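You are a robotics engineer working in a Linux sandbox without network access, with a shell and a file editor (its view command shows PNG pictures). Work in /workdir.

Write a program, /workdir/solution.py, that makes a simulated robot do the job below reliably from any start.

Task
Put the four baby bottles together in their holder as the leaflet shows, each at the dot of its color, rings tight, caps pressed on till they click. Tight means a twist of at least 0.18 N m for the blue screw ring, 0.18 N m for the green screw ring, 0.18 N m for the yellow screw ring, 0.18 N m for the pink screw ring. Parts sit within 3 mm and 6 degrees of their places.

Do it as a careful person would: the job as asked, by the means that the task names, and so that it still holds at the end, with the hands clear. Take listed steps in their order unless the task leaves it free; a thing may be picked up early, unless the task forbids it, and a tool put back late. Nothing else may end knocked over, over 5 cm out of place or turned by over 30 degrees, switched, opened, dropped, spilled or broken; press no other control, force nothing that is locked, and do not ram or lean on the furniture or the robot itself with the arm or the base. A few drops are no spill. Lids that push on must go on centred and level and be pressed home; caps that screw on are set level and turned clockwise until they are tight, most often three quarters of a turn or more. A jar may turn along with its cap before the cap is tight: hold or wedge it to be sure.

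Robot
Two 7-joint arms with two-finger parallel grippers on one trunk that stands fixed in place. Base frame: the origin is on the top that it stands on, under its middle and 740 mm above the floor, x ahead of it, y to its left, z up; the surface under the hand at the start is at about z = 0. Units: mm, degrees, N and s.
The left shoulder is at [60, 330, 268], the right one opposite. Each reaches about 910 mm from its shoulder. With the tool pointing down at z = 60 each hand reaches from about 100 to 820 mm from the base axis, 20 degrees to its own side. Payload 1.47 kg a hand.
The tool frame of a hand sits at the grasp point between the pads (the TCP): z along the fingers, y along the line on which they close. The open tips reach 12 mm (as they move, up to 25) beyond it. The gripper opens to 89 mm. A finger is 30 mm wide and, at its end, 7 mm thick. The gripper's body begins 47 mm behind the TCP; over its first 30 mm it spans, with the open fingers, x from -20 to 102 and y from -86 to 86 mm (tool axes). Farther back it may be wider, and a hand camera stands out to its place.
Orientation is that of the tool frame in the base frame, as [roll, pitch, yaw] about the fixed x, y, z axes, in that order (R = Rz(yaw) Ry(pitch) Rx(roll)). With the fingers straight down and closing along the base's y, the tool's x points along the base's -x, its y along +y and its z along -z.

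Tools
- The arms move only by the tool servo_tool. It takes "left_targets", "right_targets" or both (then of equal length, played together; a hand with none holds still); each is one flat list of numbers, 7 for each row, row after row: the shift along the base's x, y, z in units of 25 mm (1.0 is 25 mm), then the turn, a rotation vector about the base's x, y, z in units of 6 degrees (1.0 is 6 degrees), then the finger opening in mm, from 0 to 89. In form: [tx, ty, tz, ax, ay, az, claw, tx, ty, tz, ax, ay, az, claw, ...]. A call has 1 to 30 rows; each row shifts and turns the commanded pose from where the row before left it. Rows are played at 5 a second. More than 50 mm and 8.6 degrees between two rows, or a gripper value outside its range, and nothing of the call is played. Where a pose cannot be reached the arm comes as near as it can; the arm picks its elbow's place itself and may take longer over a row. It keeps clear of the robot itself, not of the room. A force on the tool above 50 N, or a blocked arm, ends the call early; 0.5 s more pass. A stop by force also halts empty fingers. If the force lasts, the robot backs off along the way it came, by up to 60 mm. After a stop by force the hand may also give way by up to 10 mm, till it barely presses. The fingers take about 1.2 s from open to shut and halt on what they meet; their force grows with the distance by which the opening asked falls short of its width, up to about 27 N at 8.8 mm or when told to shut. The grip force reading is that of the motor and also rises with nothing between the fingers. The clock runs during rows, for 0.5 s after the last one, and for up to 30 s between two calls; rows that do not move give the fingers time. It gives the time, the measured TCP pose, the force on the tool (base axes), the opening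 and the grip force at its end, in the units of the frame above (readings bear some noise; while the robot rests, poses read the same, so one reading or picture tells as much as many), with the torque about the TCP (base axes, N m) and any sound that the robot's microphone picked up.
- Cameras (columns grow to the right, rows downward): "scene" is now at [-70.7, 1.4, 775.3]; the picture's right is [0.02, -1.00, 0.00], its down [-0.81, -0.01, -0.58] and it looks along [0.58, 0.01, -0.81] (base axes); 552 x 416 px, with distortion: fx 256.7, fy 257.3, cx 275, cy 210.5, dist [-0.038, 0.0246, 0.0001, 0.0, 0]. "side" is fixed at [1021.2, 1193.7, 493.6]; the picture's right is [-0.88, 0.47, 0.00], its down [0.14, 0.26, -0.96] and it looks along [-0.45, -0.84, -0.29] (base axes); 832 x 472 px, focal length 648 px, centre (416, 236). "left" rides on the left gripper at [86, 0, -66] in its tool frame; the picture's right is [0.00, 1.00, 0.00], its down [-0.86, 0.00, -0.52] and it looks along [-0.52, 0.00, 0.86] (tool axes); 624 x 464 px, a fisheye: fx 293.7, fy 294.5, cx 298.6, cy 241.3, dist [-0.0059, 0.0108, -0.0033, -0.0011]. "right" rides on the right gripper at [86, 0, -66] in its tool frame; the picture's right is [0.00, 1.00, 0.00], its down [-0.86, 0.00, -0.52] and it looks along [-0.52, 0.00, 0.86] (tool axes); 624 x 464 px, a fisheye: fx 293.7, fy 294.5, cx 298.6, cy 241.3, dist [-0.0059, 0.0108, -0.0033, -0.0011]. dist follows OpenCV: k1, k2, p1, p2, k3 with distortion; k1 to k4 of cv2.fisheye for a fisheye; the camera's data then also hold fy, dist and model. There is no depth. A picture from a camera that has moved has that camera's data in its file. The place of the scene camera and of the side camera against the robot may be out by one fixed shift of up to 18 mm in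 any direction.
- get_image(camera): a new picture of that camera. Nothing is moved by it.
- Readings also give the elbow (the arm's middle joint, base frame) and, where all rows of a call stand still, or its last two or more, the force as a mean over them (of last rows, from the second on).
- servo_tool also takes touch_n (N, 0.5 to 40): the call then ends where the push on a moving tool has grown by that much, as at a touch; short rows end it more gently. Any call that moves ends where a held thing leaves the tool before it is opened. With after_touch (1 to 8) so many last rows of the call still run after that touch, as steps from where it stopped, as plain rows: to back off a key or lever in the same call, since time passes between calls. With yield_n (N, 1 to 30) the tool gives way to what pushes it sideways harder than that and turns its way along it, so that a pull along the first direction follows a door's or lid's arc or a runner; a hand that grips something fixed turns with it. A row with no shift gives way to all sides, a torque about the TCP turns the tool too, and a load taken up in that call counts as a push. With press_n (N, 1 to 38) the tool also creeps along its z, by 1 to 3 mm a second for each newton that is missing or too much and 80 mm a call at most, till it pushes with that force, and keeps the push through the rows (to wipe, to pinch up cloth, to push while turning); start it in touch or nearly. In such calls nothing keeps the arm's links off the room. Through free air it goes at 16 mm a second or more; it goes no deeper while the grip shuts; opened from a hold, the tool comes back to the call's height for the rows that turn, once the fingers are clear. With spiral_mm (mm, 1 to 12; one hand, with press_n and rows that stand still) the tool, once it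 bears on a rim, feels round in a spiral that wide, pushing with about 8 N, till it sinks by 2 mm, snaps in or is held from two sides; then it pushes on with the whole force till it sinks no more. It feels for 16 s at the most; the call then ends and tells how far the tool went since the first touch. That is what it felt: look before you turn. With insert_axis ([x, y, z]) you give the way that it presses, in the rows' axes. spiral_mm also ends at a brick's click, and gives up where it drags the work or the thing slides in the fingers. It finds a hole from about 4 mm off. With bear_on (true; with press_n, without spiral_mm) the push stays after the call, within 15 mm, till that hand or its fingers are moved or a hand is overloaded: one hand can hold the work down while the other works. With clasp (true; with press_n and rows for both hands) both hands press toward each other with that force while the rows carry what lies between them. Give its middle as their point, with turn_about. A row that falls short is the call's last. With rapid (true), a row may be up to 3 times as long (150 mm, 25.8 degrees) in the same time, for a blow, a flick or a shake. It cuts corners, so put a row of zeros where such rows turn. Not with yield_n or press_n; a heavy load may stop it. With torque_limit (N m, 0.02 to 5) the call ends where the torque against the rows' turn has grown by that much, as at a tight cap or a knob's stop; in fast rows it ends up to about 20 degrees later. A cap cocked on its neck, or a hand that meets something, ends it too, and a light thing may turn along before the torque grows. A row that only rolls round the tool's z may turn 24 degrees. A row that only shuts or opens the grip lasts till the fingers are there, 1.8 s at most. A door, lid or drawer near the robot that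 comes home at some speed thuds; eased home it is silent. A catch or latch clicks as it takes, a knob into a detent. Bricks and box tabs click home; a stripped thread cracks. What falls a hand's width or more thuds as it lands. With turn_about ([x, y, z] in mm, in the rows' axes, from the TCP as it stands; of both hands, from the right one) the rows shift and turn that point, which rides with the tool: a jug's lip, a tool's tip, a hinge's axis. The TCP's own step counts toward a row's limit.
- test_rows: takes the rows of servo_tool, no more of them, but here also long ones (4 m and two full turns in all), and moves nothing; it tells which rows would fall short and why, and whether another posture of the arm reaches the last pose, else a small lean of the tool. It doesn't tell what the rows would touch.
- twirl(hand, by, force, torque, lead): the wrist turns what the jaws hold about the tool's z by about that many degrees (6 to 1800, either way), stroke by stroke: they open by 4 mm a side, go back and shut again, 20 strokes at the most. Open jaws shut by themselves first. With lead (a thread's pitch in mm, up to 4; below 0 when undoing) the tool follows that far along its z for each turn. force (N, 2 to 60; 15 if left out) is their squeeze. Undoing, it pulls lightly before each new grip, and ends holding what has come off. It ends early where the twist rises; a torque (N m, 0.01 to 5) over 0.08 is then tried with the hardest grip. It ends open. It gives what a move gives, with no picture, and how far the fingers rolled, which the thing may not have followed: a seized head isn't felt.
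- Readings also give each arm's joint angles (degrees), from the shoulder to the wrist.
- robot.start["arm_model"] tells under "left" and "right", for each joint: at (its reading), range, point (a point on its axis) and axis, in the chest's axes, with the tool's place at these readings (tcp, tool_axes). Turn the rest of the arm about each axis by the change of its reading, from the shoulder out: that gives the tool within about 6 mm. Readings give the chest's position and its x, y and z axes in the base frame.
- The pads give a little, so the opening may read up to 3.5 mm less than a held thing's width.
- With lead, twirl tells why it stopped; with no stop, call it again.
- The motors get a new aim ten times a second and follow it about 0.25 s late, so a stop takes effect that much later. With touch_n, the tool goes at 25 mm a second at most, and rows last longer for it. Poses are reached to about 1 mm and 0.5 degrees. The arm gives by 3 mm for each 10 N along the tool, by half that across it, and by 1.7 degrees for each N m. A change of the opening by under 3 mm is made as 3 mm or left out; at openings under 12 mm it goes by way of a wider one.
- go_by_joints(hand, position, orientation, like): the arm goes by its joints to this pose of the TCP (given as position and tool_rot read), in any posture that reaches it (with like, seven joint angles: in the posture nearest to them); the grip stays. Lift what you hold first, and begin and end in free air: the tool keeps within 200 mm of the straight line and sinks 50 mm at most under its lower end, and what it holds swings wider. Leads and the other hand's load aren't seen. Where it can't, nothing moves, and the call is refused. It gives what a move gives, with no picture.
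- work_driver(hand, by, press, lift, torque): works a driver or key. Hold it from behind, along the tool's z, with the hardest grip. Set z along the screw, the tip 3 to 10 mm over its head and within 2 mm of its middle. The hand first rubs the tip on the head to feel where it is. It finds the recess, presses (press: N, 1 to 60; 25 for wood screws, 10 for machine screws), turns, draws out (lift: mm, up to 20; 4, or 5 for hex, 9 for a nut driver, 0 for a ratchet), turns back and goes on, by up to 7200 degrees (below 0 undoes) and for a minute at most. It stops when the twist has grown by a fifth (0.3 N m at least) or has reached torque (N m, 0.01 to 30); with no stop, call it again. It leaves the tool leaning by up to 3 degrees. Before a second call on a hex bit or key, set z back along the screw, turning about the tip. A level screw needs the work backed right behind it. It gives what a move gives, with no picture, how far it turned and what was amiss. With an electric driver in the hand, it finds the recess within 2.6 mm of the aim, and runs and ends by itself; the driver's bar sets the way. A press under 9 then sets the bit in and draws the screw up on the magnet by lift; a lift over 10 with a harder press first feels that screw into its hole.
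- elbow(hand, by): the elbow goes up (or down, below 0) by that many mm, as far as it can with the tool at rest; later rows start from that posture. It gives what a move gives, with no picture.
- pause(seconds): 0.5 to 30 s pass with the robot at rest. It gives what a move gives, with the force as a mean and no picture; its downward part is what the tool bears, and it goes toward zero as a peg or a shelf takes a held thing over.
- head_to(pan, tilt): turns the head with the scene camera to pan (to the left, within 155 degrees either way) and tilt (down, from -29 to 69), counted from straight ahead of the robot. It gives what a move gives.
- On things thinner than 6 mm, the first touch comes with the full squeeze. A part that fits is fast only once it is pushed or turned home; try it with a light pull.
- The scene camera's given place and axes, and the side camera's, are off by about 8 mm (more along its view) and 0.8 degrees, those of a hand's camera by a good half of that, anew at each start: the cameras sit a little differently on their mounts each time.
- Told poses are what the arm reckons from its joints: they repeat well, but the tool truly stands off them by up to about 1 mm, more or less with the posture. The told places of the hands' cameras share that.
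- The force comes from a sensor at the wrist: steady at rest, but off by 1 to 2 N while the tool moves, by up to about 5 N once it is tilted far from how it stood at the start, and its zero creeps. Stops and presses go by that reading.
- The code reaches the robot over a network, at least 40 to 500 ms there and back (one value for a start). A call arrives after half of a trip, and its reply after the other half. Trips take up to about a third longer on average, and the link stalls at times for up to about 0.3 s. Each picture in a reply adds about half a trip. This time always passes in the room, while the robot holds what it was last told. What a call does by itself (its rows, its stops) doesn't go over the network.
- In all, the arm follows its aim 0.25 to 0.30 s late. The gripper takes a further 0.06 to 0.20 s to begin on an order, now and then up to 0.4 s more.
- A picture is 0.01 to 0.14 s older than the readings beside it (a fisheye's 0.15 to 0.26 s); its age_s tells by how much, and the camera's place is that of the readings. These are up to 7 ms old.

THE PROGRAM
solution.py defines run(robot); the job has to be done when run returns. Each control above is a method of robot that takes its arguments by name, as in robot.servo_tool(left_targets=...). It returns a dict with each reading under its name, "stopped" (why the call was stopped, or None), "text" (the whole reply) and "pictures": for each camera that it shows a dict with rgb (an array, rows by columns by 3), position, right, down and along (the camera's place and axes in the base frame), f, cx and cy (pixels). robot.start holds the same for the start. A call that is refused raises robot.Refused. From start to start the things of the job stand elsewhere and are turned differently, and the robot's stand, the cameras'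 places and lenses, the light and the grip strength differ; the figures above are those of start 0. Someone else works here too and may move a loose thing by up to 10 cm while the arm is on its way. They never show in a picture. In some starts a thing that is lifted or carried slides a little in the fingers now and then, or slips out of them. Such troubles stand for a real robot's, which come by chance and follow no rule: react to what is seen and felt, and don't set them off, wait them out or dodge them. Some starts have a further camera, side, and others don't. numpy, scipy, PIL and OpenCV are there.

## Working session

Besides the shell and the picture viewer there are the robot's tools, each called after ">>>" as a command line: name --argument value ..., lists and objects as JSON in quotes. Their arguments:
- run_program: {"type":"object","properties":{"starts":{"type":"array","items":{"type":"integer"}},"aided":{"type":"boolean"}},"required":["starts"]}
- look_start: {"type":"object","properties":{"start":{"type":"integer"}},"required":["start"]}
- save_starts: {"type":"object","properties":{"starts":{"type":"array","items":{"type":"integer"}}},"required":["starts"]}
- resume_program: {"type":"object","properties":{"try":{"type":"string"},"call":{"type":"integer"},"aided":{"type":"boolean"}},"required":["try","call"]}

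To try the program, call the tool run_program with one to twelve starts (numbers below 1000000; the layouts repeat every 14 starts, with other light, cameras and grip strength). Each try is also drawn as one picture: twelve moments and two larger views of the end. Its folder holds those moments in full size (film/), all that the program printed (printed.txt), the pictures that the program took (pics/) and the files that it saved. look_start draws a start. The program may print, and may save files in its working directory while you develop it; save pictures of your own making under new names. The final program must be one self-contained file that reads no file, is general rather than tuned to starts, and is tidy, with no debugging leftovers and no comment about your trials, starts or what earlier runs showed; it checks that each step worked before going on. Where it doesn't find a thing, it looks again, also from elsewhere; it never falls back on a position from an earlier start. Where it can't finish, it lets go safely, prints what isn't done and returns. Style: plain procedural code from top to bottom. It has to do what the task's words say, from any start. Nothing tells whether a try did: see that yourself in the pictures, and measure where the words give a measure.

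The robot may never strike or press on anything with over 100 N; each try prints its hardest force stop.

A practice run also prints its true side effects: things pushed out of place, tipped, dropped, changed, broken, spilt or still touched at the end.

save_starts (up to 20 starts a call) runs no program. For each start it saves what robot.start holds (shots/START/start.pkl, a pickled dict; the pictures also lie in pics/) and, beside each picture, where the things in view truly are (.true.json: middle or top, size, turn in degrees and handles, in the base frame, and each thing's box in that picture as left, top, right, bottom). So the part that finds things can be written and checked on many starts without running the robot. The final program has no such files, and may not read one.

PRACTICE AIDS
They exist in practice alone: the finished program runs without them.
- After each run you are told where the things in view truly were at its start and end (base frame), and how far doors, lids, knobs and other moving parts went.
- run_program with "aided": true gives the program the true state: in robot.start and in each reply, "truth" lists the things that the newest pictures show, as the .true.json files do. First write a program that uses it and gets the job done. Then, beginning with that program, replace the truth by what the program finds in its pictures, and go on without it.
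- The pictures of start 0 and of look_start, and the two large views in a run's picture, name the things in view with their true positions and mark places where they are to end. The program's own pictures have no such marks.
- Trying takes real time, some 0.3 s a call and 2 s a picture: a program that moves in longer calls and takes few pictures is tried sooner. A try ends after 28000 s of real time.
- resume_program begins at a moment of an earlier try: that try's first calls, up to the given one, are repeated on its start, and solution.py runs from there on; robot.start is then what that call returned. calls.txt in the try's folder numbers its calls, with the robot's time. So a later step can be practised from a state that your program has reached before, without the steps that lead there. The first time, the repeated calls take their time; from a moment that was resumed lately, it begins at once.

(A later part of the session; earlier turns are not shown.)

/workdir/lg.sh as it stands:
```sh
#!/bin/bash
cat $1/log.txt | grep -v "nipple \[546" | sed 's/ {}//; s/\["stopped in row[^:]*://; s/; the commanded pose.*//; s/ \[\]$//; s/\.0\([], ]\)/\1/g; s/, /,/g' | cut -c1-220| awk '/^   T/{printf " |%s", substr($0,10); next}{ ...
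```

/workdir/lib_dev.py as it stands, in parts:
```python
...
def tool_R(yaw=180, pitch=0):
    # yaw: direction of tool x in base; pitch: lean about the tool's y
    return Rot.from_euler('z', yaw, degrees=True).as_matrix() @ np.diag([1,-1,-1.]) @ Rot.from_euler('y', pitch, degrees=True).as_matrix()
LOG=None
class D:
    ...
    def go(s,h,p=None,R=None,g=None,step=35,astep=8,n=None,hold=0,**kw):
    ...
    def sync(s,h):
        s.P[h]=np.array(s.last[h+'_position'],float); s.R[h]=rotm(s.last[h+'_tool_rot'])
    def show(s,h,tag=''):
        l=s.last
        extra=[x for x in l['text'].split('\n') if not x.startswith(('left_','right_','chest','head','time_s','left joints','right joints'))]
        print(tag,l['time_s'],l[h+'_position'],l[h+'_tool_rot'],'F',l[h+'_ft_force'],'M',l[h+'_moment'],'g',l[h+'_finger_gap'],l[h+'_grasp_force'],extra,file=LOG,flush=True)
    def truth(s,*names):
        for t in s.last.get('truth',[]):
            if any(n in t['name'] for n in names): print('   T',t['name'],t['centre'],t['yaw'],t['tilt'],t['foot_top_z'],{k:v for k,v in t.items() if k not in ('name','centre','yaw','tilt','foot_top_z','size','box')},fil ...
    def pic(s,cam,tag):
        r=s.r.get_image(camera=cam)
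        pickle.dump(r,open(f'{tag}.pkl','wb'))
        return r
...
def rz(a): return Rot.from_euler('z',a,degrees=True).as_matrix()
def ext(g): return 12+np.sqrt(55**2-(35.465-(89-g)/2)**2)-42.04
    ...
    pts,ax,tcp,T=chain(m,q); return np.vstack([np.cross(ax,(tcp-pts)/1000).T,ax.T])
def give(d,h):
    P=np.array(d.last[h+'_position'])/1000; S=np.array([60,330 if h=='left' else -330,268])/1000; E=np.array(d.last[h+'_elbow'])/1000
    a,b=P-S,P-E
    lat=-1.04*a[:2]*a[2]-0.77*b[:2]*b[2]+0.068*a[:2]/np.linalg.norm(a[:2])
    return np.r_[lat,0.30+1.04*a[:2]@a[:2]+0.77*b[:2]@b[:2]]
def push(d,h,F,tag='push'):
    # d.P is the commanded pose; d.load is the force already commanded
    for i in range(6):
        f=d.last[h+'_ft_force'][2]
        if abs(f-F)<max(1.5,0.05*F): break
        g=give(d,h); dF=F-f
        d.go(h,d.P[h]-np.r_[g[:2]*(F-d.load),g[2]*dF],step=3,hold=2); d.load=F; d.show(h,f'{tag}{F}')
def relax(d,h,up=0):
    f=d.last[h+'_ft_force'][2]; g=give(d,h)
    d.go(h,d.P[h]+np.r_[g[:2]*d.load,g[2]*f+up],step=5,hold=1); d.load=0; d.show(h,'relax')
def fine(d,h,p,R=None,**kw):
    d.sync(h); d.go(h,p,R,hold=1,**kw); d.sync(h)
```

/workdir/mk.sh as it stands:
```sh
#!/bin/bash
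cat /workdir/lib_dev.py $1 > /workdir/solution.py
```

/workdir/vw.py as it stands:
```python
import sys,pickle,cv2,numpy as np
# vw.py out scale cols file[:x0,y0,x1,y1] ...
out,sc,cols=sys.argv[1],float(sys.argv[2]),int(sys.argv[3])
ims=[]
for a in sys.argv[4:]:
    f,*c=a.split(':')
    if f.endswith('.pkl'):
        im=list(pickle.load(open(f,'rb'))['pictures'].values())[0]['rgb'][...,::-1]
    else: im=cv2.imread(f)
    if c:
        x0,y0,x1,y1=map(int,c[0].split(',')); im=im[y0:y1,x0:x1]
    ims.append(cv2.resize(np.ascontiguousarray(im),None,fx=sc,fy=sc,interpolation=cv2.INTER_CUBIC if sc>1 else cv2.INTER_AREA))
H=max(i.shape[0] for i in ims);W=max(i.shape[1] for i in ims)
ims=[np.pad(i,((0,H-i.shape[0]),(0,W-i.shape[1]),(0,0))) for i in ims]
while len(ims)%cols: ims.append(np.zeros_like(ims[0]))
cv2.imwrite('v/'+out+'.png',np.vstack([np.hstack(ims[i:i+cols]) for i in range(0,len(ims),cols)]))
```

```bash
cd /workdir; python3 - <<'EOF'
s=open('lib_dev.py').read()
s=s[:s.index('def give(')]+'''def give(d,h):
    P=np.array(d.last[h+'_position']); S=np.array([60,330 if h=='left' else -330,268]); E=np.array(d.last[h+'_elbow'])
    u=(P-E)*[1,1,0]; Wr=P-76*u/np.linalg.norm(u)+[0,0,247]
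    shift=np.array([0,0,0.28]); tilt=np.zeros(3)
    for j,c in ((S,1.04),(E,0.77),(Wr,3.64)):
        a=(P-j)/1000; t=c*np.cross(a,[0,0,1]); shift=shift+np.cross(t,a); tilt=tilt+t/1000
    return shift,tilt
def push(d,h,F,tag='push'):
    for i in range(6):
        f=d.last[h+'_ft_force'][2]
        if abs(f-F)<max(1.5,0.05*F): break
        g,t=give(d,h); dF=F-f
        d.go(h,d.P[h]-np.r_[g[:2]*(F-d.load),g[2]*dF],Rot.from_rotvec(-t*(F-d.load)).as_matrix()@d.R[h],step=3,hold=2); d.load=F; d.show(h,f'{tag}{F}')
def relax(d,h,up=0):
    f=d.last[h+'_ft_force'][2]; g,t=give(d,h)
    d.go(h,d.P[h]+np.r_[g[:2]*d.load,g[2]*f+up],Rot.from_rotvec(t*d.load).as_matrix()@d.R[h],step=5,hold=1); d.load=0; d.show(h,'relax')
def spin(d,h,a,dz=0,**kw):
    return d.go(h,d.P[h]-[0,0,dz],Rot.from_rotvec(-give(d,h)[1]*d.load).as_matrix()@rz(a)@Rot.from_rotvec(give(d,h)[1]*d.load).as_matrix()@d.R[h],**kw)
def fine(d,h,p,R=None,**kw):
    d.sync(h); d.go(h,p,R,hold=1,**kw); d.sync(h)
'''
open('lib_dev.py','w').write(s)
EOF
grep -n " 247" runs/013_start3/calls.txt; cat > e9.py <<'EOF'
def run(robot):
    d=D(robot); d.load=0; h='left'; W=[446,-130]; z=134.5
    d.g[h]=0; d.go(h,g=58); d.sync(h); d.go(h,W+[z+2]); d.go(h,R=tool_R(-20)); fine(d,h,W+[z+1.5],tool_R(-20)); d.go(h,g=0); d.show(h,'regrip')
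    push(d,h,40)
    for a in (2,2,2,2,2,3,3,4,10,-10,-5,-5,-5,-5,-5,-10,-10,-10):
        spin(d,h,a,n=2,hold=2); d.show(h,f'turn{a}'); d.truth('blue baby','blue screw')
    relax(d,h); d.go(h,g=60); d.sync(h); d.go(h,W+[210],tool_R(0),g=72)
    C=[376,310]
    d.go(h,C+[200]); fine(d,h,C+[80],tool_R(0)); fine(d,h,C+[20+ext(52)],tool_R(0))
    for g in (50,46,0): d.go(h,g=g); d.show(h,f'cap{g}')
    d.go(h,g=46); d.show(h,'cap46'); d.pic(h,'c_grip')
    d.go(h,C+[210]); d.go(h,W+[210]); fine(d,h,W+[170],tool_R(0)); d.truth('cap'); d.pic(h,'c_over')
    d.go(h,W+[130],touch_n=4); d.show(h,'down'); d.truth('cap')
    d.go(h,g=66); d.sync(h); d.go(h,W+[200]); d.truth('cap'); d.pic(h,'c_set'); d.go(h,g=0); fine(d,h,W+[192],tool_R(0)); d.go(h,W+[170],touch_n=3); d.show(h,'touch')
    for f in (10,15,20,25,30,38): push(d,h,f); d.truth('cap')
    relax(d,h,10); d.go(h,W+[220],g=89); d.pic(h,'c_done'); d.pic('right','c_side'); d.go(h,hold=1); d.truth('blue')
EOF
./mk.sh e9.py
```

```text
140:140 247.0 s servo_tool
```

>>> resume_program --try "runs/013_start3" --call 140 --aided true

```text
start 3: the program ran to its end; ended at 339 s after 59 calls; force stops 0; side effects: none; picture: runs/014_start3/film.png
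truly, at the start (base frame, mm): bottle holder middle [456.0, -1.0, 16.0], turned 89.0 degrees; blue baby bottle middle [463.0, -282.0, 60.0], turned 89.0 degrees; vent tube middle [554.0, -391.0, 52.0], turned 89.0 degrees; rubber nipple middle [546.0, 226.0, 28.0], turned 90.0 degrees; green baby bottle middle [378.0, -329.0, 60.0], turned 89.0 degrees; vent tube middle [554.0, -335.0, 52.0], turned 89.0 degrees; rubber nipple middle [546.0, 310.0, 28.0], turned 90.0 degrees; yellow baby bottle middle [379.0, -237.0, 60.0], turned 89.0 degrees; vent tube middle [555.0, -279.0, 52.0], turned 89.0 degrees; rubber nipple middle [546.0, 394.0, 28.0], turned 90.0 degrees; pink baby bottle middle [462.0, -374.0, 60.0], turned 89.0 degrees; vent tube middle [555.0, -223.0, 52.0], turned 89.0 degrees; rubber nipple middle [546.0, 478.0, 28.0], turned 90.0 degrees; blue screw ring middle [462.0, 394.0, 19.0], turned 90.0 degrees; blue bottle cap middle [376.0, 310.0, 33.0], turned 90.0 degrees; green screw ring middle [462.0, 226.0, 19.0], turned 90.0 degrees
truly, at the end (base frame, mm): bottle holder middle [456.0, -3.0, 16.0], turned 89.0 degrees; blue baby bottle middle [446.0, -130.0, 60.0], turned -116.0 degrees; vent tube middle [553.0, -392.0, 52.0], turned 89.0 degrees; rubber nipple middle [445.0, -130.0, 131.0], turned -118.0 degrees; green baby bottle middle [377.0, -330.0, 60.0], turned 89.0 degrees; vent tube middle [553.0, -336.0, 52.0], turned 89.0 degrees; rubber nipple middle [546.0, 310.0, 28.0], turned 90.0 degrees; yellow baby bottle middle [378.0, -238.0, 60.0], turned 89.0 degrees; vent tube middle [554.0, -280.0, 52.0], turned 89.0 degrees; rubber nipple middle [546.0, 394.0, 28.0], turned 90.0 degrees; pink baby bottle middle [461.0, -375.0,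 60.0], turned 89.0 degrees; vent tube middle [446.0, -130.0, 79.0], turned -118.0 degrees; rubber nipple middle [546.0, 478.0, 28.0], turned 90.0 degrees; blue screw ring middle [446.0, -130.0, 109.0], turned -64.0 degrees; blue bottle cap middle [446.0, -130.0, 135.0], turned 90.0 degrees; green screw ring middle [462.0, 226.0, 19.0], turned 90.0 degrees
```

```bash
cd /workdir; ./lg.sh runs/014_start3; R=runs/014_start3; python3 vw.py a 0.7 3 $R/{c_grip,c_over,c_set,c_done,c_side}.pkl
```

```text
regrip 256.5 [446.5,-129.7,136.3] [180,0.1,-20.1] F [0.6,0.4,0.6] M [-0.09,0.1,0.01] g 47.1 27.2
push40 260 [446.8,-130.6,134.4] [179.9,0.6,-20.3] F [-1.3,0.3,37.2] M [0.03,0.13,0.02] g 47.1 27.3
push40 261.3 [446.9,-130.7,134.3] [179.9,0.6,-20.3] F [-2.6,1.7,40.3] M [0.07,0.14,0.02] g 47.1 27.8
turn2 262.8 [447,-130.9,134.3] [179.9,0.5,-18.4] F [-1.5,-0.3,39.6] M [0.04,0.06,-0.07] g 47.1 27.1 | baby bottle [446,-131,60] -79 0 [10,110] | screw ring [446,-130,109] -28 0 [99,118]
turn2 264.3 [447.2,-130.9,134.3] [179.9,0.5,-16.6] F [0.1,-0.7,39] M [0.05,0.06,-0.1] g 47.1 27.3 | baby bottle [446,-131,60] -78 0 [10,110] | screw ring [446,-131,109] -26 0 [99,118]
turn2 265.8 [447.5,-130.7,134.5] [179.9,0.5,-14.5] F [0,-0.3,38.8] M [0,0.04,-0.08] g 47.1 28.1 | baby bottle [446,-130,60] -76 0 [10,110] | screw ring [446,-130,109] -24 0 [99,118]
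turn2 267.3 [447.7,-130.6,134.5] [179.9,0.5,-12.6] F [0,-0.6,38.9] M [0.08,0.05,-0.11] g 47.1 28.1 | baby bottle [446,-130,60] -74 0 [10,110] | screw ring [446,-130,109] -22 0 [99,118]
turn2 268.8 [447.6,-130.6,134.5] [180,0.3,-10.2] F [-0.7,1.3,40.1] M [0.03,0.09,-0.13] g 47.1 27.4 | baby bottle [446,-130,60] -72 0 [10,110] | screw ring [446,-130,109] -20 0 [99,118]
turn3 270.3 [447.5,-130.7,134.5] [180,0.4,-7.4] F [-1.2,-0.1,39.3] M [-0.14,0.05,-0.07] g 47.1 27.9 | baby bottle [446,-131,60] -69 0 [10,110] | screw ring [446,-131,109] -17 0 [99,118]
turn3 271.8 [447.4,-130.7,134.5] [-180,0.4,-4.2] F [-1.4,0.8,39.9] M [0.07,0.05,-0.1] g 47.1 28.0 | baby bottle [446,-131,60] -66 0 [10,110] | screw ring [446,-131,109] -14 0 [99,118]
turn4 273.3 [447.2,-130.9,134.5] [180,0.5,-0.3] F [-0.9,1,39.4] M [-0.2,0.06,-0.1] g 47.1 28.0 | baby bottle [446,-131,60] -63 0 [10,110] | screw ring [446,-131,109] -10 0 [99,118]
turn10 274.8 [447.1,-130.7,134.5] [-179.9,0.4,9.6] F [-2.1,1.9,39.9] M [-0.17,-0.03,-0.05] g 47.1 28.0 | baby bottle [446,-131,60] -56 0 [10,110] | screw ring [446,-131,109] 0 0 [99,118]
turn-10 276.3 [447.6,-130.3,134.2] [-180,0.4,0.5] F [-0.3,1.3,39.7] M [0.02,0.09,0.12] g 47.1 27.5 | baby bottle [446,-130,60] -62 0 [10,110] | screw ring [446,-130,109] -9 0 [99,118]
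turn-5 277.9 [447.6,-130,134.2] [-180,0.4,-4.5] F [-2.1,1.7,40.4] M [0.01,0.11,0.16] g 47.1 27.3 | baby bottle [446,-130,60] -67 0 [10,110] | screw ring [446,-130,109] -14 0 [99,118]
turn-5 279.4 [447.5,-129.9,134.2] [-180,0.5,-9.6] F [-1.9,1.7,40.1] M [0.01,0.06,0.14] g 47.1 27.3 | baby bottle [446,-129,60] -72 0 [10,110] | screw ring [446,-129,109] -19 0 [99,118]
turn-5 280.9 [447.5,-130,134.2] [-180,0.5,-14.6] F [-1.7,1.1,40.1] M [0.04,0.06,0.17] g 47.1 27.3 | baby bottle [446,-129,60] -77 0 [10,110] | screw ring [446,-129,109] -24 0 [99,118]
turn-5 282.4 [447.4,-130.1,134.2] [-180,0.5,-19.7] F [-1.9,1.6,40.1] M [-0.03,0.04,0.15] g 47.1 27.5 | baby bottle [446,-129,60] -82 0 [10,110] | screw ring [446,-130,109] -29 0 [99,118]
turn-5 283.9 [447.5,-130.2,134.2] [-180,0.5,-24.7] F [-1.7,1.6,39.9] M [0,0.06,0.2] g 47.1 27.6 | baby bottle [446,-129,60] -86 0 [10,110] | screw ring [446,-130,109] -34 0 [99,118]
turn-10 285.4 [447.4,-130.4,134.2] [180,0.5,-34.7] F [-1.8,1.3,39.8] M [-0.01,0.08,0.16] g 47.1 27.5 | baby bottle [446,-130,60] -96 0 [10,110] | screw ring [446,-130,109] -44 0 [99,118]
turn-10 286.9 [447.3,-130.7,134.2] [179.9,0.5,-44.7] F [-1.4,1,40] M [-0.04,0.09,0.16] g 47.1 28.5 | baby bottle [446,-130,60] -106 0 [10,110] | screw ring [446,-130,109] -54 0 [99,118]
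turn-10 288.4 [447.1,-130.8,134.4] [179.9,0.6,-54.6] F [-1.1,0.7,40.3] M [-0.01,0.11,0.18] g 47.1 27.4 | baby bottle [446,-130,60] -116 0 [10,110] | screw ring [446,-130,109] -64 0 [99,118]
relax 290.7 [446.9,-130,134.6] [179.8,0.2,-55] F [0.4,-0.5,0.8] M [-0.02,0.05,0] g 47.1 27.6
cap50 302.6 [376.3,309.9,42.7] [-180,0.1,0.3] F [0.2,0,1.1] M [-0.03,0.07,0.01] g 51.6 6.4
cap46 304.2 [376.4,309.9,42.9] [-180,0,0.3] F [0.5,0.2,1.2] M [-0.03,0.08,0.01] g 50.4 13.6
cap0 305.3 [376.1,309.9,43.2] [-180,0,0.3] F [0.1,0.2,1.3] M [-0.03,0.04,0.01] g 49.2 23.6
cap46 306.8 [376.1,309.9,43] [-180,0,0.3] F [0.3,0.3,0.7] M [-0.04,0.03,0.01] g 50.4 13.7 | bottle cap [445,-129,160] 90 0 [137,183]
down 315.5 [446.1,-129.8,145.3] [179.9,0,-0.2] F [0.5,0,1.6] M [-0.07,0.05,0] g 52.5 19.7  the force on the tool changed by as much as was asked | bottle cap [446,-130,136] 90 0 [113,159] | bottle cap [446,-130,136] 90 0 [113,159]
touch 322.3 [446.2,-130.5,183.4] [-180,0.1,0.3] F [0.4,0.1,1.7] M [-0.03,0.07,0.01] g 0 21.8  the force on the tool changed by as much as was asked
push10 324 [446.1,-130,183.1] [-180,0.1,0.3] F [0.5,-0.5,9.4] M [-0.01,0.05,0.01] g 0 22.5 | bottle cap [446,-129,136] 90 0 [113,159]
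push15 325.5 [445.7,-130,183] [-179.8,0.1,0.3] F [0.9,-0.6,13.6] M [-0.06,0.02,0.02] g 0 21.8 | bottle cap [446,-129,136] 90 0 [112,159]
push20 327 [445.8,-130.7,181.8] [-179.9,0.2,0.3] F [1.2,-0.1,18.5] M [-0.1,-0.04,0.01] g 0 21.9 ['heard: snap']
push20 328.3 [445.8,-130.8,181.8] [-179.9,0.2,0.3] F [0.8,0.3,19.7] M [-0.06,-0.01,0] g 0 22.1 | bottle cap [446,-130,135] 90 0 [111,158]
push25 329.8 [445.8,-131,181.7] [-179.8,0.1,0.3] F [0.5,0.6,25.9] M [0.02,0.03,0.01] g 0 21.7 | bottle cap [446,-130,135] 90 0 [111,158]
push30 331.2 [445.8,-131,181.7] [-179.9,0.1,0.3] F [0,1,29.7] M [0.01,0.09,0.01] g 0 21.9 | bottle cap [446,-130,135] 90 0 [111,158]
push38 332.9 [445.9,-131,181.7] [-179.9,0.1,0.3] F [0.1,1,36.8] M [-0.07,0.09,0.01] g 0 21.8 | bottle cap [446,-130,135] 90 0 [111,158]
relax 335.6 [445.6,-130.1,190.4] [-179.9,0.3,0.3] F [0.6,0.3,0.5] M [-0.07,0.09,0.01] g 0 22.6 | baby bottle [446,-130,60] -116 0 [10,110] | screw ring [446,-130,109] -64 0 [99,118] | bottle cap [446,-130,135] 90 0 [112,158]
```

View /workdir/v/a.png

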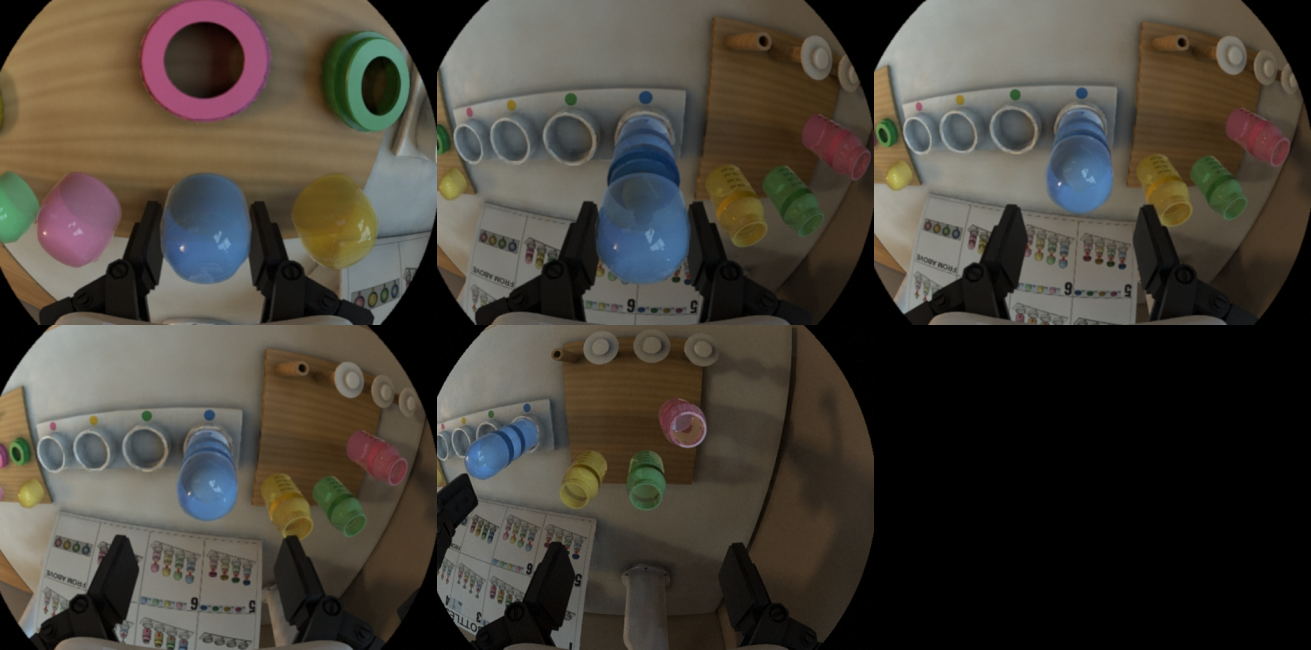

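```bash
cd /workdir; cat > e10.py <<'EOF'
def rel(d):
    t={x['name']:x for x in d.last['truth']}
    try: return (t['blue screw ring']['yaw']-t['blue baby bottle']['yaw'])%360, t['blue baby bottle']['yaw'], t['blue baby bottle']['tilt']
    except KeyError: return None
def rep(d,tag):
    l=d.last; print(tag,'F',l['left_ft_force'],'M',l['left_moment'],'Mr',l['right_moment'][2],'yaw',l['left_tool_rot'][2],rel(d),'STOP' if l['stopped'] else '',[x for x in l['text'].split('\n') if 'heard' in x],file=LOG,flush=True)
def run(robot):
    d=D(robot); d.load=0; h='left'; W=[446,-130]; z=134.5
    d.g[h]=0; d.go(h,g=58); d.sync(h); d.go(h,W+[z+2]); d.go(h,R=tool_R(-20)); d.go(h,R=tool_R(70)); fine(d,h,W+[z+1.5],tool_R(70)); d.go(h,g=0)
    push(d,h,40)
    for lim in (0.15,0.2,0.25,0.3,0.35):
        spin(d,h,3,n=2,hold=1); rep(d,'back')
        R0=d.R[h].copy(); P0=d.P[h].copy(); y0=d.last['left_tool_rot'][2]
        spin(d,h,-12,n=6,torque_limit=lim); rep(d,f'lim{lim}')
        if d.last['stopped']:
            d.P[h]=P0; d.R[h]=R0; t=Rot.from_rotvec(give(d,h)[1]*d.load).as_matrix(); d.R[h]=t.T@rz(d.last['left_tool_rot'][2]-y0)@t@R0
    relax(d,h); d.go(h,g=58); d.sync(h); fine(d,h,W+[z+1.5],tool_R(90)); 
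    # right hand holds
    R=tool_R(-90,-48); ax=R[:,2]; p=np.array(W+[58.])-12*ax
    d.go('right',p-70*ax+[0,0,60],R,g=75); d.go('right',p-50*ax); fine(d,'right',p,R); d.show('right','at'); d.go('right',g=0); d.show('right','held')
    d.go(h,g=0); rep(d,'grip')
    for a in [2]*9+[-2]*14+[2]*4:
        d.go(h,R=rz(a)@d.R[h],n=1); rep(d,f'turn{a}')
EOF
./mk.sh e10.py
```

```text
(no output)
```

>>> resume_program --try "runs/013_start3" --call 140 --aided true

```text
start 3: the program ran to its end; ended at 318 s after 52 calls; force stops 0; side effects: baby bottle blue is still touched; baby ring blue is still touched; picture: runs/015_start3/film.png
truly, at the start (base frame, mm): bottle holder middle [456.0, -1.0, 16.0], turned 89.0 degrees; blue baby bottle middle [463.0, -282.0, 60.0], turned 89.0 degrees; vent tube middle [554.0, -391.0, 52.0], turned 89.0 degrees; rubber nipple middle [546.0, 226.0, 28.0], turned 90.0 degrees; green baby bottle middle [378.0, -329.0, 60.0], turned 89.0 degrees; vent tube middle [554.0, -335.0, 52.0], turned 89.0 degrees; rubber nipple middle [546.0, 310.0, 28.0], turned 90.0 degrees; yellow baby bottle middle [379.0, -237.0, 60.0], turned 89.0 degrees; vent tube middle [555.0, -279.0, 52.0], turned 89.0 degrees; rubber nipple middle [546.0, 394.0, 28.0], turned 90.0 degrees; pink baby bottle middle [462.0, -374.0, 60.0], turned 89.0 degrees; vent tube middle [555.0, -223.0, 52.0], turned 89.0 degrees; rubber nipple middle [546.0, 478.0, 28.0], turned 90.0 degrees; blue screw ring middle [462.0, 394.0, 19.0], turned 90.0 degrees; blue bottle cap middle [376.0, 310.0, 33.0], turned 90.0 degrees; green screw ring middle [462.0, 226.0, 19.0], turned 90.0 degrees
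truly, at the end (base frame, mm): bottle holder middle [456.0, -11.0, 16.0], turned 89.0 degrees; blue baby bottle middle [445.0, -137.0, 60.0], turned -110.0 degrees; vent tube middle [553.0, -392.0, 52.0], turned 89.0 degrees; rubber nipple middle [444.0, -137.0, 131.0], turned -113.0 degrees; green baby bottle middle [377.0, -330.0, 60.0], turned 89.0 degrees; vent tube middle [553.0, -336.0, 52.0], turned 89.0 degrees; rubber nipple middle [546.0, 310.0, 28.0], turned 90.0 degrees; yellow baby bottle middle [378.0, -238.0, 60.0], turned 89.0 degrees; vent tube middle [554.0, -280.0, 52.0], turned 89.0 degrees; rubber nipple middle [546.0, 394.0, 28.0], turned 90.0 degrees; pink baby bottle middle [461.0, -375.0, 60.0], turned 89.0 degrees; vent tube middle [445.0, -137.0, 79.0], turned -112.0 degrees; rubber nipple middle [546.0, 478.0, 28.0], turned 90.0 degrees; blue screw ring middle [445.0, -137.0, 109.0], turned -63.0 degrees; blue bottle cap middle [376.0, 310.0, 33.0], turned 90.0 degrees; green screw ring middle [462.0, 226.0, 19.0], turned 90.0 degrees
```

```bash
cd /workdir; ./lg.sh runs/015_start3
```

```text
push40 263.1 [446.2,-130.2,134.3] [-179.9,-0.2,69.6] F [-0.5,1.1,38.1] M [-0.19,-0.03,-0.02] g 47.1 27.2
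back F [-1.9,1.2,38.9] M [-0.02,-0.08,-0.12] Mr 0.01 yaw 72.5 (51,-78,0) 
lim0.15 F [0.4,0.3,1.1] M [-0.01,0.1,0] Mr 0.01 yaw 72.4 (52,-79,0) STOP
back F [0.5,-0.1,0.5] M [0,0.08,0.01] Mr 0.01 yaw 75.4 (52,-76,0) 
lim0.2 F [0.3,0,2] M [0.04,0.09,0.01] Mr 0.01 yaw 63.6 (51,-87,0) 
back F [0.3,0.4,2.9] M [0.01,0.07,-0.01] Mr 0.01 yaw 66.4 (52,-85,0) 
lim0.25 F [1,0.5,2.8] M [0.01,-0.04,0.02] Mr 0.01 yaw 54.5 (51,-96,0) 
back F [0.3,-0.7,2.7] M [-0.09,0.01,-0.01] Mr 0.01 yaw 57.3 (52,-94,0) 
lim0.3 F [0.8,0.5,3.4] M [-0.02,0.04,0.02] Mr 0.01 yaw 45.6 (51,-105,1) 
back F [0.5,0.3,3.4] M [-0.02,0.05,0] Mr 0.01 yaw 48.4 (52,-103,0) 
lim0.35 F [0.9,1.3,3.5] M [0.04,-0.04,0.03] Mr 0.01 yaw 36.5 (51,-114,1) 
relax 279.7 [452.2,-137.7,135.7] [178.3,1,36.4] F [0,1.6,0.4] M [0.16,0.14,0.01] g 47.1 27.3
at 289.2 [446.1,-139.2,66] [179.6,48.1,-90.3] F [-0.5,-0.8,0.7] M [0.02,-0.06,-0.06] g 74.7 0.1
held 291.2 [447.2,-140.1,67] [-180,47.8,-90.6] F [1.7,-2.1,1.6] M [-0.03,-0.11,-0.08] g 53.1 27.2
grip F [2.9,-0.3,0.1] M [-0.16,0.06,0.02] Mr -0.05 yaw 90 (51,-111,1) 
turn2 F [1.4,0.5,0.5] M [-0.02,0.14,-0.3] Mr 0.21 yaw 91.5 (52,-110,1) 
turn2 F [0.8,1.5,0.6] M [0.05,0.17,-0.27] Mr 0.19 yaw 93.4 (54,-110,1) 
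turn2 F [0.6,0.7,0.4] M [-0.06,0.12,-0.34] Mr 0.3 yaw 95.4 (56,-110,1) 
turn2 F [0.2,0.5,0.3] M [-0.09,0.1,-0.41] Mr 0.34 yaw 97.3 (58,-110,1) 
turn2 F [-1.6,0.7,1] M [0.05,0.21,-0.4] Mr 0.32 yaw 99.2 (59,-110,1) 
turn2 F [-2,0.3,1.1] M [-0.03,0.32,-0.41] Mr 0.35 yaw 101 (61,-110,1) 
turn2 F [-1.9,0.8,0.9] M [-0.11,0.17,-0.44] Mr 0.35 yaw 103.2 (63,-110,1) 
turn2 F [-2.8,0.9,1.2] M [-0.17,0.27,-0.38] Mr 0.33 yaw 105.1 (65,-110,1) 
turn2 F [-2.5,0.7,0.7] M [-0.16,0.31,-0.33] Mr 0.27 yaw 107.3 (67,-110,1) 
turn-2 F [-2.9,0.6,1.3] M [-0.13,0.34,0.17] Mr -0.21 yaw 106.2 (67,-111,1) 
turn-2 F [-2.7,0.4,1] M [-0.1,0.33,0.17] Mr -0.24 yaw 104.5 (66,-111,1) 
turn-2 F [-2.9,1.5,1.5] M [0.01,0.35,0.13] Mr -0.22 yaw 102.2 (63,-111,1) 
turn-2 F [-0.9,0.2,0.7] M [-0.04,0.27,0.13] Mr -0.18 yaw 100.4 (61,-111,1) 
turn-2 F [-1.3,2.6,1.5] M [0.07,0.18,0.1] Mr -0.16 yaw 98.3 (59,-111,1) 
turn-2 F [-0.6,2.6,1.1] M [-0.09,0.17,0.13] Mr -0.17 yaw 96.4 (57,-111,1) 
turn-2 F [0.4,1.1,0.5] M [0.03,0.07,0.22] Mr -0.26 yaw 94.5 (55,-111,1) 
turn-2 F [0.3,2.6,1] M [0.02,0.1,0.29] Mr -0.34 yaw 92.6 (54,-111,1) 
turn-2 F [2.5,1.9,0.5] M [0.05,0.08,0.41] Mr -0.42 yaw 90.7 (52,-111,1) 
turn-2 F [2.5,1.1,0.5] M [-0.05,0.06,0.5] Mr -0.52 yaw 88.9 (51,-112,1) 
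turn-2 F [3.1,1,0.5] M [-0.05,0.05,0.6] Mr -0.61 yaw 87.1 (49,-112,1) 
turn-2 F [3.1,0.2,0.6] M [0.03,0.01,0.71] Mr -0.72 yaw 85.3 (48,-112,1) 
turn-2 F [2.9,0.4,0.6] M [-0.03,0.09,0.81] Mr -0.8 yaw 83.6 (48,-113,1) 
turn-2 F [3.9,0.5,0.7] M [-0.05,-0.07,0.9] Mr -0.89 yaw 81.6 (47,-113,1) 
turn2 F [3.2,1.3,0.6] M [0.05,0.05,0.3] Mr -0.31 yaw 82.5 (47,-112,1) 
turn2 F [3.5,1.8,0.8] M [0.03,-0.02,-0.1] Mr 0.09 yaw 83.6 (47,-111,1) 
turn2 F [2.4,1.6,0.7] M [-0.1,-0.12,-0.24] Mr 0.2 yaw 85.3 (47,-111,1) 
turn2 F [2.6,1.1,0.6] M [-0.02,0.08,-0.47] Mr 0.42 yaw 87 (47,-110,1) 
```

```bash
cd /workdir; grep -n " 218" runs/013_start3/calls.txt; cat > e11.py <<'EOF'
def rel(d):
    t={x['name']:x for x in d.last['truth']}
    try: return (t['blue screw ring']['yaw']-t['blue baby bottle']['yaw'])%360, t['blue baby bottle']['yaw'], t['blue baby bottle']['tilt'], t['bottle holder']['centre'][:2]
    except KeyError: return None
def rep(d,tag):
    l=d.last; print(tag,l['left_position'],'F',l['left_ft_force'],'M',l['left_moment'],'yaw',l['left_tool_rot'][2],rel(d),'STOP' if l['stopped'] else '',[x for x in l['text'].split('\n') if 'heard' in x],file=LOG,flush=True)
def run(robot):
    d=D(robot); d.load=0; h='left'; W=[446.3,-130]; z=134.5
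    d.g[h]=0; d.go(h,g=58); d.sync(h); d.go(h,W+[z+2]); d.go(h,R=tool_R(-20)); d.go(h,R=tool_R(120)); fine(d,h,W+[z+1.5],tool_R(120)); d.go(h,g=0); rep(d,'grip')
    push(d,h,20)
    spin(d,h,-15,n=5); rep(d,'level20'); spin(d,h,-15,n=5); rep(d,'level20')
    push(d,h,40)
    for i in range(2): spin(d,h,-15,n=5); rep(d,'level40')
    spin(d,h,-15,n=2); rep(d,'level40 fast')
    for k in range(5):
        d.go(h,d.P[h]+[0,1.5,0],hold=1); rep(d,f'side{k}')
        for i in range(2): spin(d,h,-15,n=5); rep(d,'  turn')
        d.go(h,hold=2); rep(d,'  rest')
EOF
./mk.sh e11.py
```

```text
126:126 218.3 s servo_tool
```

>>> resume_program --try "runs/013_start3" --call 126 --aided true

```text
start 3: the program ran to its end; ended at 273 s after 33 calls; force stops 0; side effects: baby ring blue is still touched; picture: runs/016_start3/film.png
truly, at the start (base frame, mm): bottle holder middle [456.0, -1.0, 16.0], turned 89.0 degrees; blue baby bottle middle [463.0, -282.0, 60.0], turned 89.0 degrees; vent tube middle [554.0, -391.0, 52.0], turned 89.0 degrees; rubber nipple middle [546.0, 226.0, 28.0], turned 90.0 degrees; green baby bottle middle [378.0, -329.0, 60.0], turned 89.0 degrees; vent tube middle [554.0, -335.0, 52.0], turned 89.0 degrees; rubber nipple middle [546.0, 310.0, 28.0], turned 90.0 degrees; yellow baby bottle middle [379.0, -237.0, 60.0], turned 89.0 degrees; vent tube middle [555.0, -279.0, 52.0], turned 89.0 degrees; rubber nipple middle [546.0, 394.0, 28.0], turned 90.0 degrees; pink baby bottle middle [462.0, -374.0, 60.0], turned 89.0 degrees; vent tube middle [555.0, -223.0, 52.0], turned 89.0 degrees; rubber nipple middle [546.0, 478.0, 28.0], turned 90.0 degrees; blue screw ring middle [462.0, 394.0, 19.0], turned 90.0 degrees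; blue bottle cap middle [376.0, 310.0, 33.0], turned 90.0 degrees; green screw ring middle [462.0, 226.0, 19.0], turned 90.0 degrees
truly, at the end (base frame, mm): bottle holder middle [456.0, -2.0, 16.0], turned 89.0 degrees; blue baby bottle middle [446.0, -129.0, 60.0], turned -127.0 degrees; vent tube middle [553.0, -392.0, 52.0], turned 89.0 degrees; rubber nipple middle [445.0, -129.0, 131.0], turned -130.0 degrees; green baby bottle middle [377.0, -330.0, 60.0], turned 89.0 degrees; vent tube middle [553.0, -336.0, 52.0], turned 89.0 degrees; rubber nipple middle [546.0, 310.0, 28.0], turned 90.0 degrees; yellow baby bottle middle [378.0, -238.0, 60.0], turned 89.0 degrees; vent tube middle [554.0, -280.0, 52.0], turned 89.0 degrees; rubber nipple middle [546.0, 394.0, 28.0], turned 90.0 degrees; pink baby bottle middle [461.0, -375.0, 60.0], turned 89.0 degrees; vent tube middle [446.0, -129.0, 79.0], turned -128.0 degrees; rubber nipple middle [546.0, 478.0, 28.0], turned 90.0 degrees; blue screw ring middle [446.0, -129.0, 109.0], turned -75.0 degrees; blue bottle cap middle [376.0, 310.0, 33.0], turned 90.0 degrees; green screw ring middle [462.0, 226.0, 19.0], turned 90.0 degrees
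```

```bash
cd /workdir; ./lg.sh runs/016_start3
```

```text
grip [446.3,-130.8,135.9] F [0.6,0.1,0.2] M [-0.05,0.1,0.02] yaw 120 (70,80,0,[456,-2]) 
push20 233.6 [446.6,-130.8,135.6] [179.9,0,120] F [-0.1,0.3,18.6] M [0.02,0.15,0.01] g 45.6 27.7
level20 [446.7,-130.6,134.9] F [0.7,0,18.5] M [-0.01,0.1,0.12] yaw 105.2 (56,79,0,[456,-2]) 
level20 [446.3,-130.8,134.7] F [1.4,-1.5,18.2] M [0.02,0.07,0.09] yaw 90 (56,64,0,[456,-2]) 
push40 239.7 [446.7,-131,134.5] [-179.9,-0.2,89.9] F [-0.6,1.8,39.9] M [0.03,0.05,0.01] g 45.6 27.4
level40 [446.8,-130.9,134.4] F [-0.7,0,39.3] M [0.04,0.01,0.25] yaw 75.2 (54,51,0,[456,-2]) 
level40 [446.5,-131,134.4] F [-1.2,1.5,40.3] M [0.03,0.03,0.3] yaw 60.3 (54,36,0,[456,-2]) 
level40 fast [446.3,-130.7,134.4] F [-2.8,2.6,40.8] M [0.03,0.06,0.35] yaw 45.5 (54,22,0,[456,-2]) 
side0 [446.3,-130.3,134.6] F [-1.7,0.6,39.9] M [0.03,0.01,0.1] yaw 44.9 (54,21,0,[456,-2]) 
  turn [445.8,-129.8,134.7] F [-1.5,0.5,39.5] M [0.01,0.01,0.31] yaw 30.3 (53,7,0,[456,-2]) 
  turn [445.7,-129.4,134.7] F [-0.9,0.6,39.4] M [0,0.01,0.32] yaw 15.4 (54,-8,0,[456,-2]) 
  rest [445.7,-129.5,134.7] F [-0.5,0.9,39.7] M [-0.02,0.06,0.07] yaw 14.9 (53,-8,0,[456,-2]) 
side1 [445.7,-129.4,134.7] F [0.5,-1.3,38.8] M [0.04,0.08,0.03] yaw 14.8 (53,-8,0,[456,-2]) 
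  turn [445.7,-128.9,134.4] F [-3.5,0.8,40.2] M [0.05,-0.02,0.33] yaw 0.3 (53,-23,0,[456,-2]) 
  turn [445.8,-128.8,134.4] F [-0.7,1.1,39.3] M [-0.05,0.08,0.24] yaw -14.7 (52,-37,0,[456,-2]) 
  rest [445.8,-128.8,134.4] F [-0.4,1,39.2] M [-0.04,0.09,0.05] yaw -15.1 (53,-38,0,[456,-2]) 
side2 [445.8,-128.6,134.4] F [-0.5,-2.3,38.4] M [-0.03,0.04,0.03] yaw -15.2 (53,-38,0,[456,-2]) 
  turn [445.3,-127.7,134.5] F [-2.2,-1,39.3] M [0.06,0,0.31] yaw -29.7 (52,-52,0,[456,-2]) 
  turn [445.7,-127.6,134.4] F [-2.4,1.5,40.4] M [-0.02,0.03,0.2] yaw -44.7 (52,-67,0,[456,-2]) 
  rest [445.8,-127.7,134.4] F [-2.1,1.2,40.4] M [-0.03,0.04,0.05] yaw -45 (52,-67,0,[456,-2]) 
side3 [445.7,-127.4,134.4] F [0.8,-2.8,38.6] M [-0.02,0.08,0] yaw -45.1 (52,-67,0,[456,-2]) 
  turn [445.4,-127.3,134.4] F [-1,-2.3,39.2] M [-0.21,0.06,0.21] yaw -59.9 (52,-82,0,[456,-2]) 
  turn [446,-127.1,134.4] F [-0.6,-1.6,39.5] M [-0.21,0.07,0.22] yaw -74.8 (52,-97,0,[456,-2]) 
  rest [446,-127.1,134.4] F [-0.4,-1.5,39.6] M [-0.21,0.08,0.04] yaw -75.2 (52,-97,0,[456,-2]) 
side4 [445.9,-126.9,134.4] F [1.7,-4.4,38.4] M [-0.2,0.08,0.02] yaw -75.3 (52,-97,0,[456,-2]) 
  turn [445.8,-127.3,134.4] F [0.7,-4.3,38.3] M [-0.22,0.09,0.33] yaw -90.1 (52,-112,0,[456,-2]) 
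  turn [446.2,-127.5,134.4] F [2.5,-5.4,38.3] M [-0.19,0.15,0.26] yaw -104.9 (51,-126,0,[456,-2]) 
  rest [446.2,-127.5,134.4] F [2.5,-5.2,38.3] M [-0.17,0.12,0.08] yaw -105.3 (52,-127,0,[456,-2]) 
```

```bash
cd /workdir; mkdir -p src
cat > src/head.py <<'EOF'
"""Assemble four baby bottles in their holder: bottles, vent tubes, nipples, rings, caps."""
import cv2
import numpy as np
from scipy.optimize import least_squares
from scipy.spatial.transform import Rotation

HANDS = ("left", "right")
SIDE = {"left": 1, "right": -1}
SHOULDER = {"left": np.array([60.0, 330.0, 268.0]), "right": np.array([60.0, -330.0, 268.0])}
UP = np.array([0.0, 0.0, 1.0])
OPEN = 88.0
PARK_Z = 320.0

state = {"aim": {}, "grip": {}, "load": {}, "tare": {}, "mount": {}}


class Trouble(Exception):
    """A step did not go as it should."""


EOF
cat > src/motion.py <<'EOF'
# ---------------------------------------------------------------- moving the arms

def turn(vector):
    """Rotation matrix of a rotation vector in degrees."""
    return Rotation.from_rotvec(np.radians(vector)).as_matrix()


def upright(yaw):
    """Tool orientation with the fingers down and the camera toward the given bearing."""
    return turn(yaw * UP) @ np.diag([1.0, -1.0, -1.0])


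def bearing(vector):
    return np.degrees(np.arctan2(vector[1], vector[0]))


def heading(angle):
    return np.array([np.cos(np.radians(angle)), np.sin(np.radians(angle))])


def wrap(angle):
    return (angle + 180.0) % 360.0 - 180.0


def at(xy, z):
    return np.array([xy[0], xy[1], z], float)


def reading(hand, name):
    return np.array(state["last"][f"{hand}_{name}"], float)


def pose(hand):
    return reading(hand, "position"), Rotation.from_euler("xyz", reading(hand, "tool_rot"), degrees=True).as_matrix()


def tip(gap):
    """How far the fingertips reach beyond the TCP at this opening."""
    return np.sqrt(55.0 ** 2 - (gap / 2 - 9.0) ** 2) - 30.0


def play(hand, poses, **options):
    """Lead the commanded pose through poses, one row each. Returns why it stopped, or None."""
    rows = []
    for position, rotation in poses:
        before, facing = state["aim"][hand]
        spin = np.degrees(Rotation.from_matrix(rotation @ facing.T).as_rotvec())
        rows.append([*(position - before) / 25.0, *spin / 6.0, state["grip"][hand]])
        state["aim"][hand] = position, rotation
    for first in range(0, len(rows), 30):
        targets = [float(value) for row in rows[first:first + 30] for value in row]
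        state["last"] = state["robot"].servo_tool(**{f"{hand}_targets": targets}, **options)
        state["heard"] += [line for line in state["last"]["text"].split("\n") if line.startswith("heard")]
        if state["last"]["stopped"]:
            state["aim"][hand], state["load"][hand] = pose(hand), 0.0
            return state["last"]["stopped"]
    return None


def line(hand, position, rotation=None, step=30.0, rest=0):
    """Poses along the straight way from the commanded pose, and some at rest at its end."""
    start, facing = state["aim"][hand]
    rotation = facing if rotation is None else rotation
    spin = np.degrees(Rotation.from_matrix(rotation @ facing.T).as_rotvec())
    count = int(max(np.linalg.norm(position - start) / step, np.linalg.norm(spin) / 8.0)) + 1
    shares = np.minimum(np.arange(1, count + rest + 1) / count, 1.0)
    return [(start + (position - start) * share, turn(spin * share) @ facing) for share in shares]


def move(hand, position, rotation=None, step=30.0, rest=0, **options):
    """Move straight through free air, making up for what the arm stood off its aim."""
    state["aim"][hand] = pose(hand)
    return play(hand, line(hand, position, rotation, step, rest), **options)


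def travel(hand, position, yaw, height=0.0):
    """Rise, swing round the arm's own foot at a safe height, and sink to a place in free air."""
    start, facing = state["aim"][hand] = pose(hand)
    foot = SHOULDER[hand]
    wrist = SIDE[hand] * reading(hand, "joint angles")[6]
    angles = np.array([bearing(start - foot), bearing(position - foot)])
    radii = np.linalg.norm([(start - foot)[:2], (position - foot)[:2]], axis=1)
    yaws = angles + [wrist + wrap(bearing(facing[:, 0]) - angles[0] - wrist), wrap(yaw - angles[1])]
    heights = np.maximum([start[2], position[2]], height)
    poses = line(hand, at(start, heights[0]), upright(yaws[0]), 40.0)
    length = np.linalg.norm([np.ptp(radii), np.ptp(heights), radii.max() * np.radians(np.ptp(angles))])
    count = int(max(length / 40.0, np.ptp(yaws) / 8.0)) + 1
    for share in np.arange(1, count + 1) / count:
        angle, radius, z, spin = (ends[0] + (ends[1] - ends[0]) * share for ends in (angles, radii, heights, yaws))
        poses.append((at(foot[:2] + radius * heading(angle), z), upright(spin)))
    count = int((heights[1] - position[2]) / 30.0) + 1
    poses += [(at(position, z), upright(yaw)) for z in np.linspace(heights[1], position[2], count + 1)[1:]]
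    stopped = play(hand, poses + poses[-1:])
    missed = np.linalg.norm(reading(hand, "position") - position)
    if stopped or missed > 6.0:
        raise Trouble(f"the {hand} hand did not get to {position.round()}: {stopped or 'out of reach'}")


def fingers(hand, gap):
    """Open or shut the fingers; returns the opening that they come to."""
    state["grip"][hand] = gap
    play(hand, [state["aim"][hand]])
    return float(reading(hand, "finger_gap"))


def park(hand):
    place = SHOULDER[hand][:2] + 380.0 * heading(35.0 if hand == "left" else -10.0)
    if np.linalg.norm(reading(hand, "position") - at(place, PARK_Z)) > 10.0:
        travel(hand, at(place, PARK_Z), 0.0, 260.0)


EOF
cat > src/collect.py <<'EOF'
import pickle
def snap(hand, tag, rec):
    r = state["robot"].get_image(camera=hand)
    rec.append((tag, hand, r["pictures"][hand], pose(hand), state["last"][f"{hand}_finger_gap"]))
def run(robot):
    state.update(robot=robot, last=robot.start, heard=[])
    LOG=open('log.txt','w')
    for h in HANDS: state["grip"][h]=OPEN; state["aim"][h]=pose(h)
    T={}
    for t in robot.start['truth']: T.setdefault(t['name'],[]).append(t)
    rec=[]
    for h in HANDS: park(h)
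    for h in HANDS: snap(h,'survey',rec)
    state["last"]=robot.pause(seconds=0.5)
    T={}
    for t in state["last"]['truth']+robot.start['truth']:
        if all(np.linalg.norm(np.subtract(t['centre'],o['centre']))>20 for o in T.get(t['name'],[])): T.setdefault(t['name'],[]).append(t)
    H=T['bottle holder'][0]; c=np.array(H['centre'][:2]); n=heading(H['yaw']-90); u=heading(H['yaw'])
    def go(h,p,yaw,tag,height=230):
        try: travel(h,p,yaw,height)
        except Trouble as e: print(tag,e,state["last"]["text"][-300:],file=LOG)
        print(tag,h,p.round(),yaw,'err',(reading(h,'position')-p).round(1),state["last"][h+'_joint angles'],state["last"][h+'_elbow'],file=LOG,flush=True)
    blue=np.array(T['blue screw ring'][0]['centre'][:2])
    left=[('ring',blue+[0,84*k]) for k in (-2,1)]+[('cap',blue+[-86,84*k]) for k in (-2,1)]+[('nipple',blue+[84,84*k]) for k in (-2,1)]
    right=[('bottle',np.array(T[k+' baby bottle'][0]['centre'][:2])) for k in ('yellow','green','blue')]+[('tube',np.array(t['centre'][:2])) for t in T['vent tube'][::3]]
    Z={'ring':100,'cap':115,'nipple':105,'bottle':175,'tube':165}
    tight=c[0]<300
    for h in HANDS:
        spot=c+35*n+SIDE[h]*40*u
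        for z,yaw in ((230,70),(230,-70),(130,0)):
            go(h,at(spot,z),yaw+H['yaw']-90,'cal'); snap(h,'cal',rec)
        for kind,p in (left if h=='left' and not tight else [] if h=='left' else right+left if tight else right):
            go(h,at(p,Z[kind]),0,kind); snap(h,kind,rec)
            if tight and kind=='cap': go(h,at(p,70),0,'low',0)
        if tight and h=='right':
            for k in (-129,-43,129):
                w=c-6*n+k*u; th=bearing(w-SHOULDER[h][:2]); state["grip"][h]=60
                go(h,at(w,200),0,'well'); go(h,at(w,80),0,'well low',0); go(h,at(w,135),th+75,'well+',0); go(h,at(w,135),th-75,'well-',0)
        park(h)
    pickle.dump((T,rec),open('rec.pkl','wb'))
EOF
cat src/head.py src/motion.py src/collect.py > solution.py
```

```text
(no output)
```

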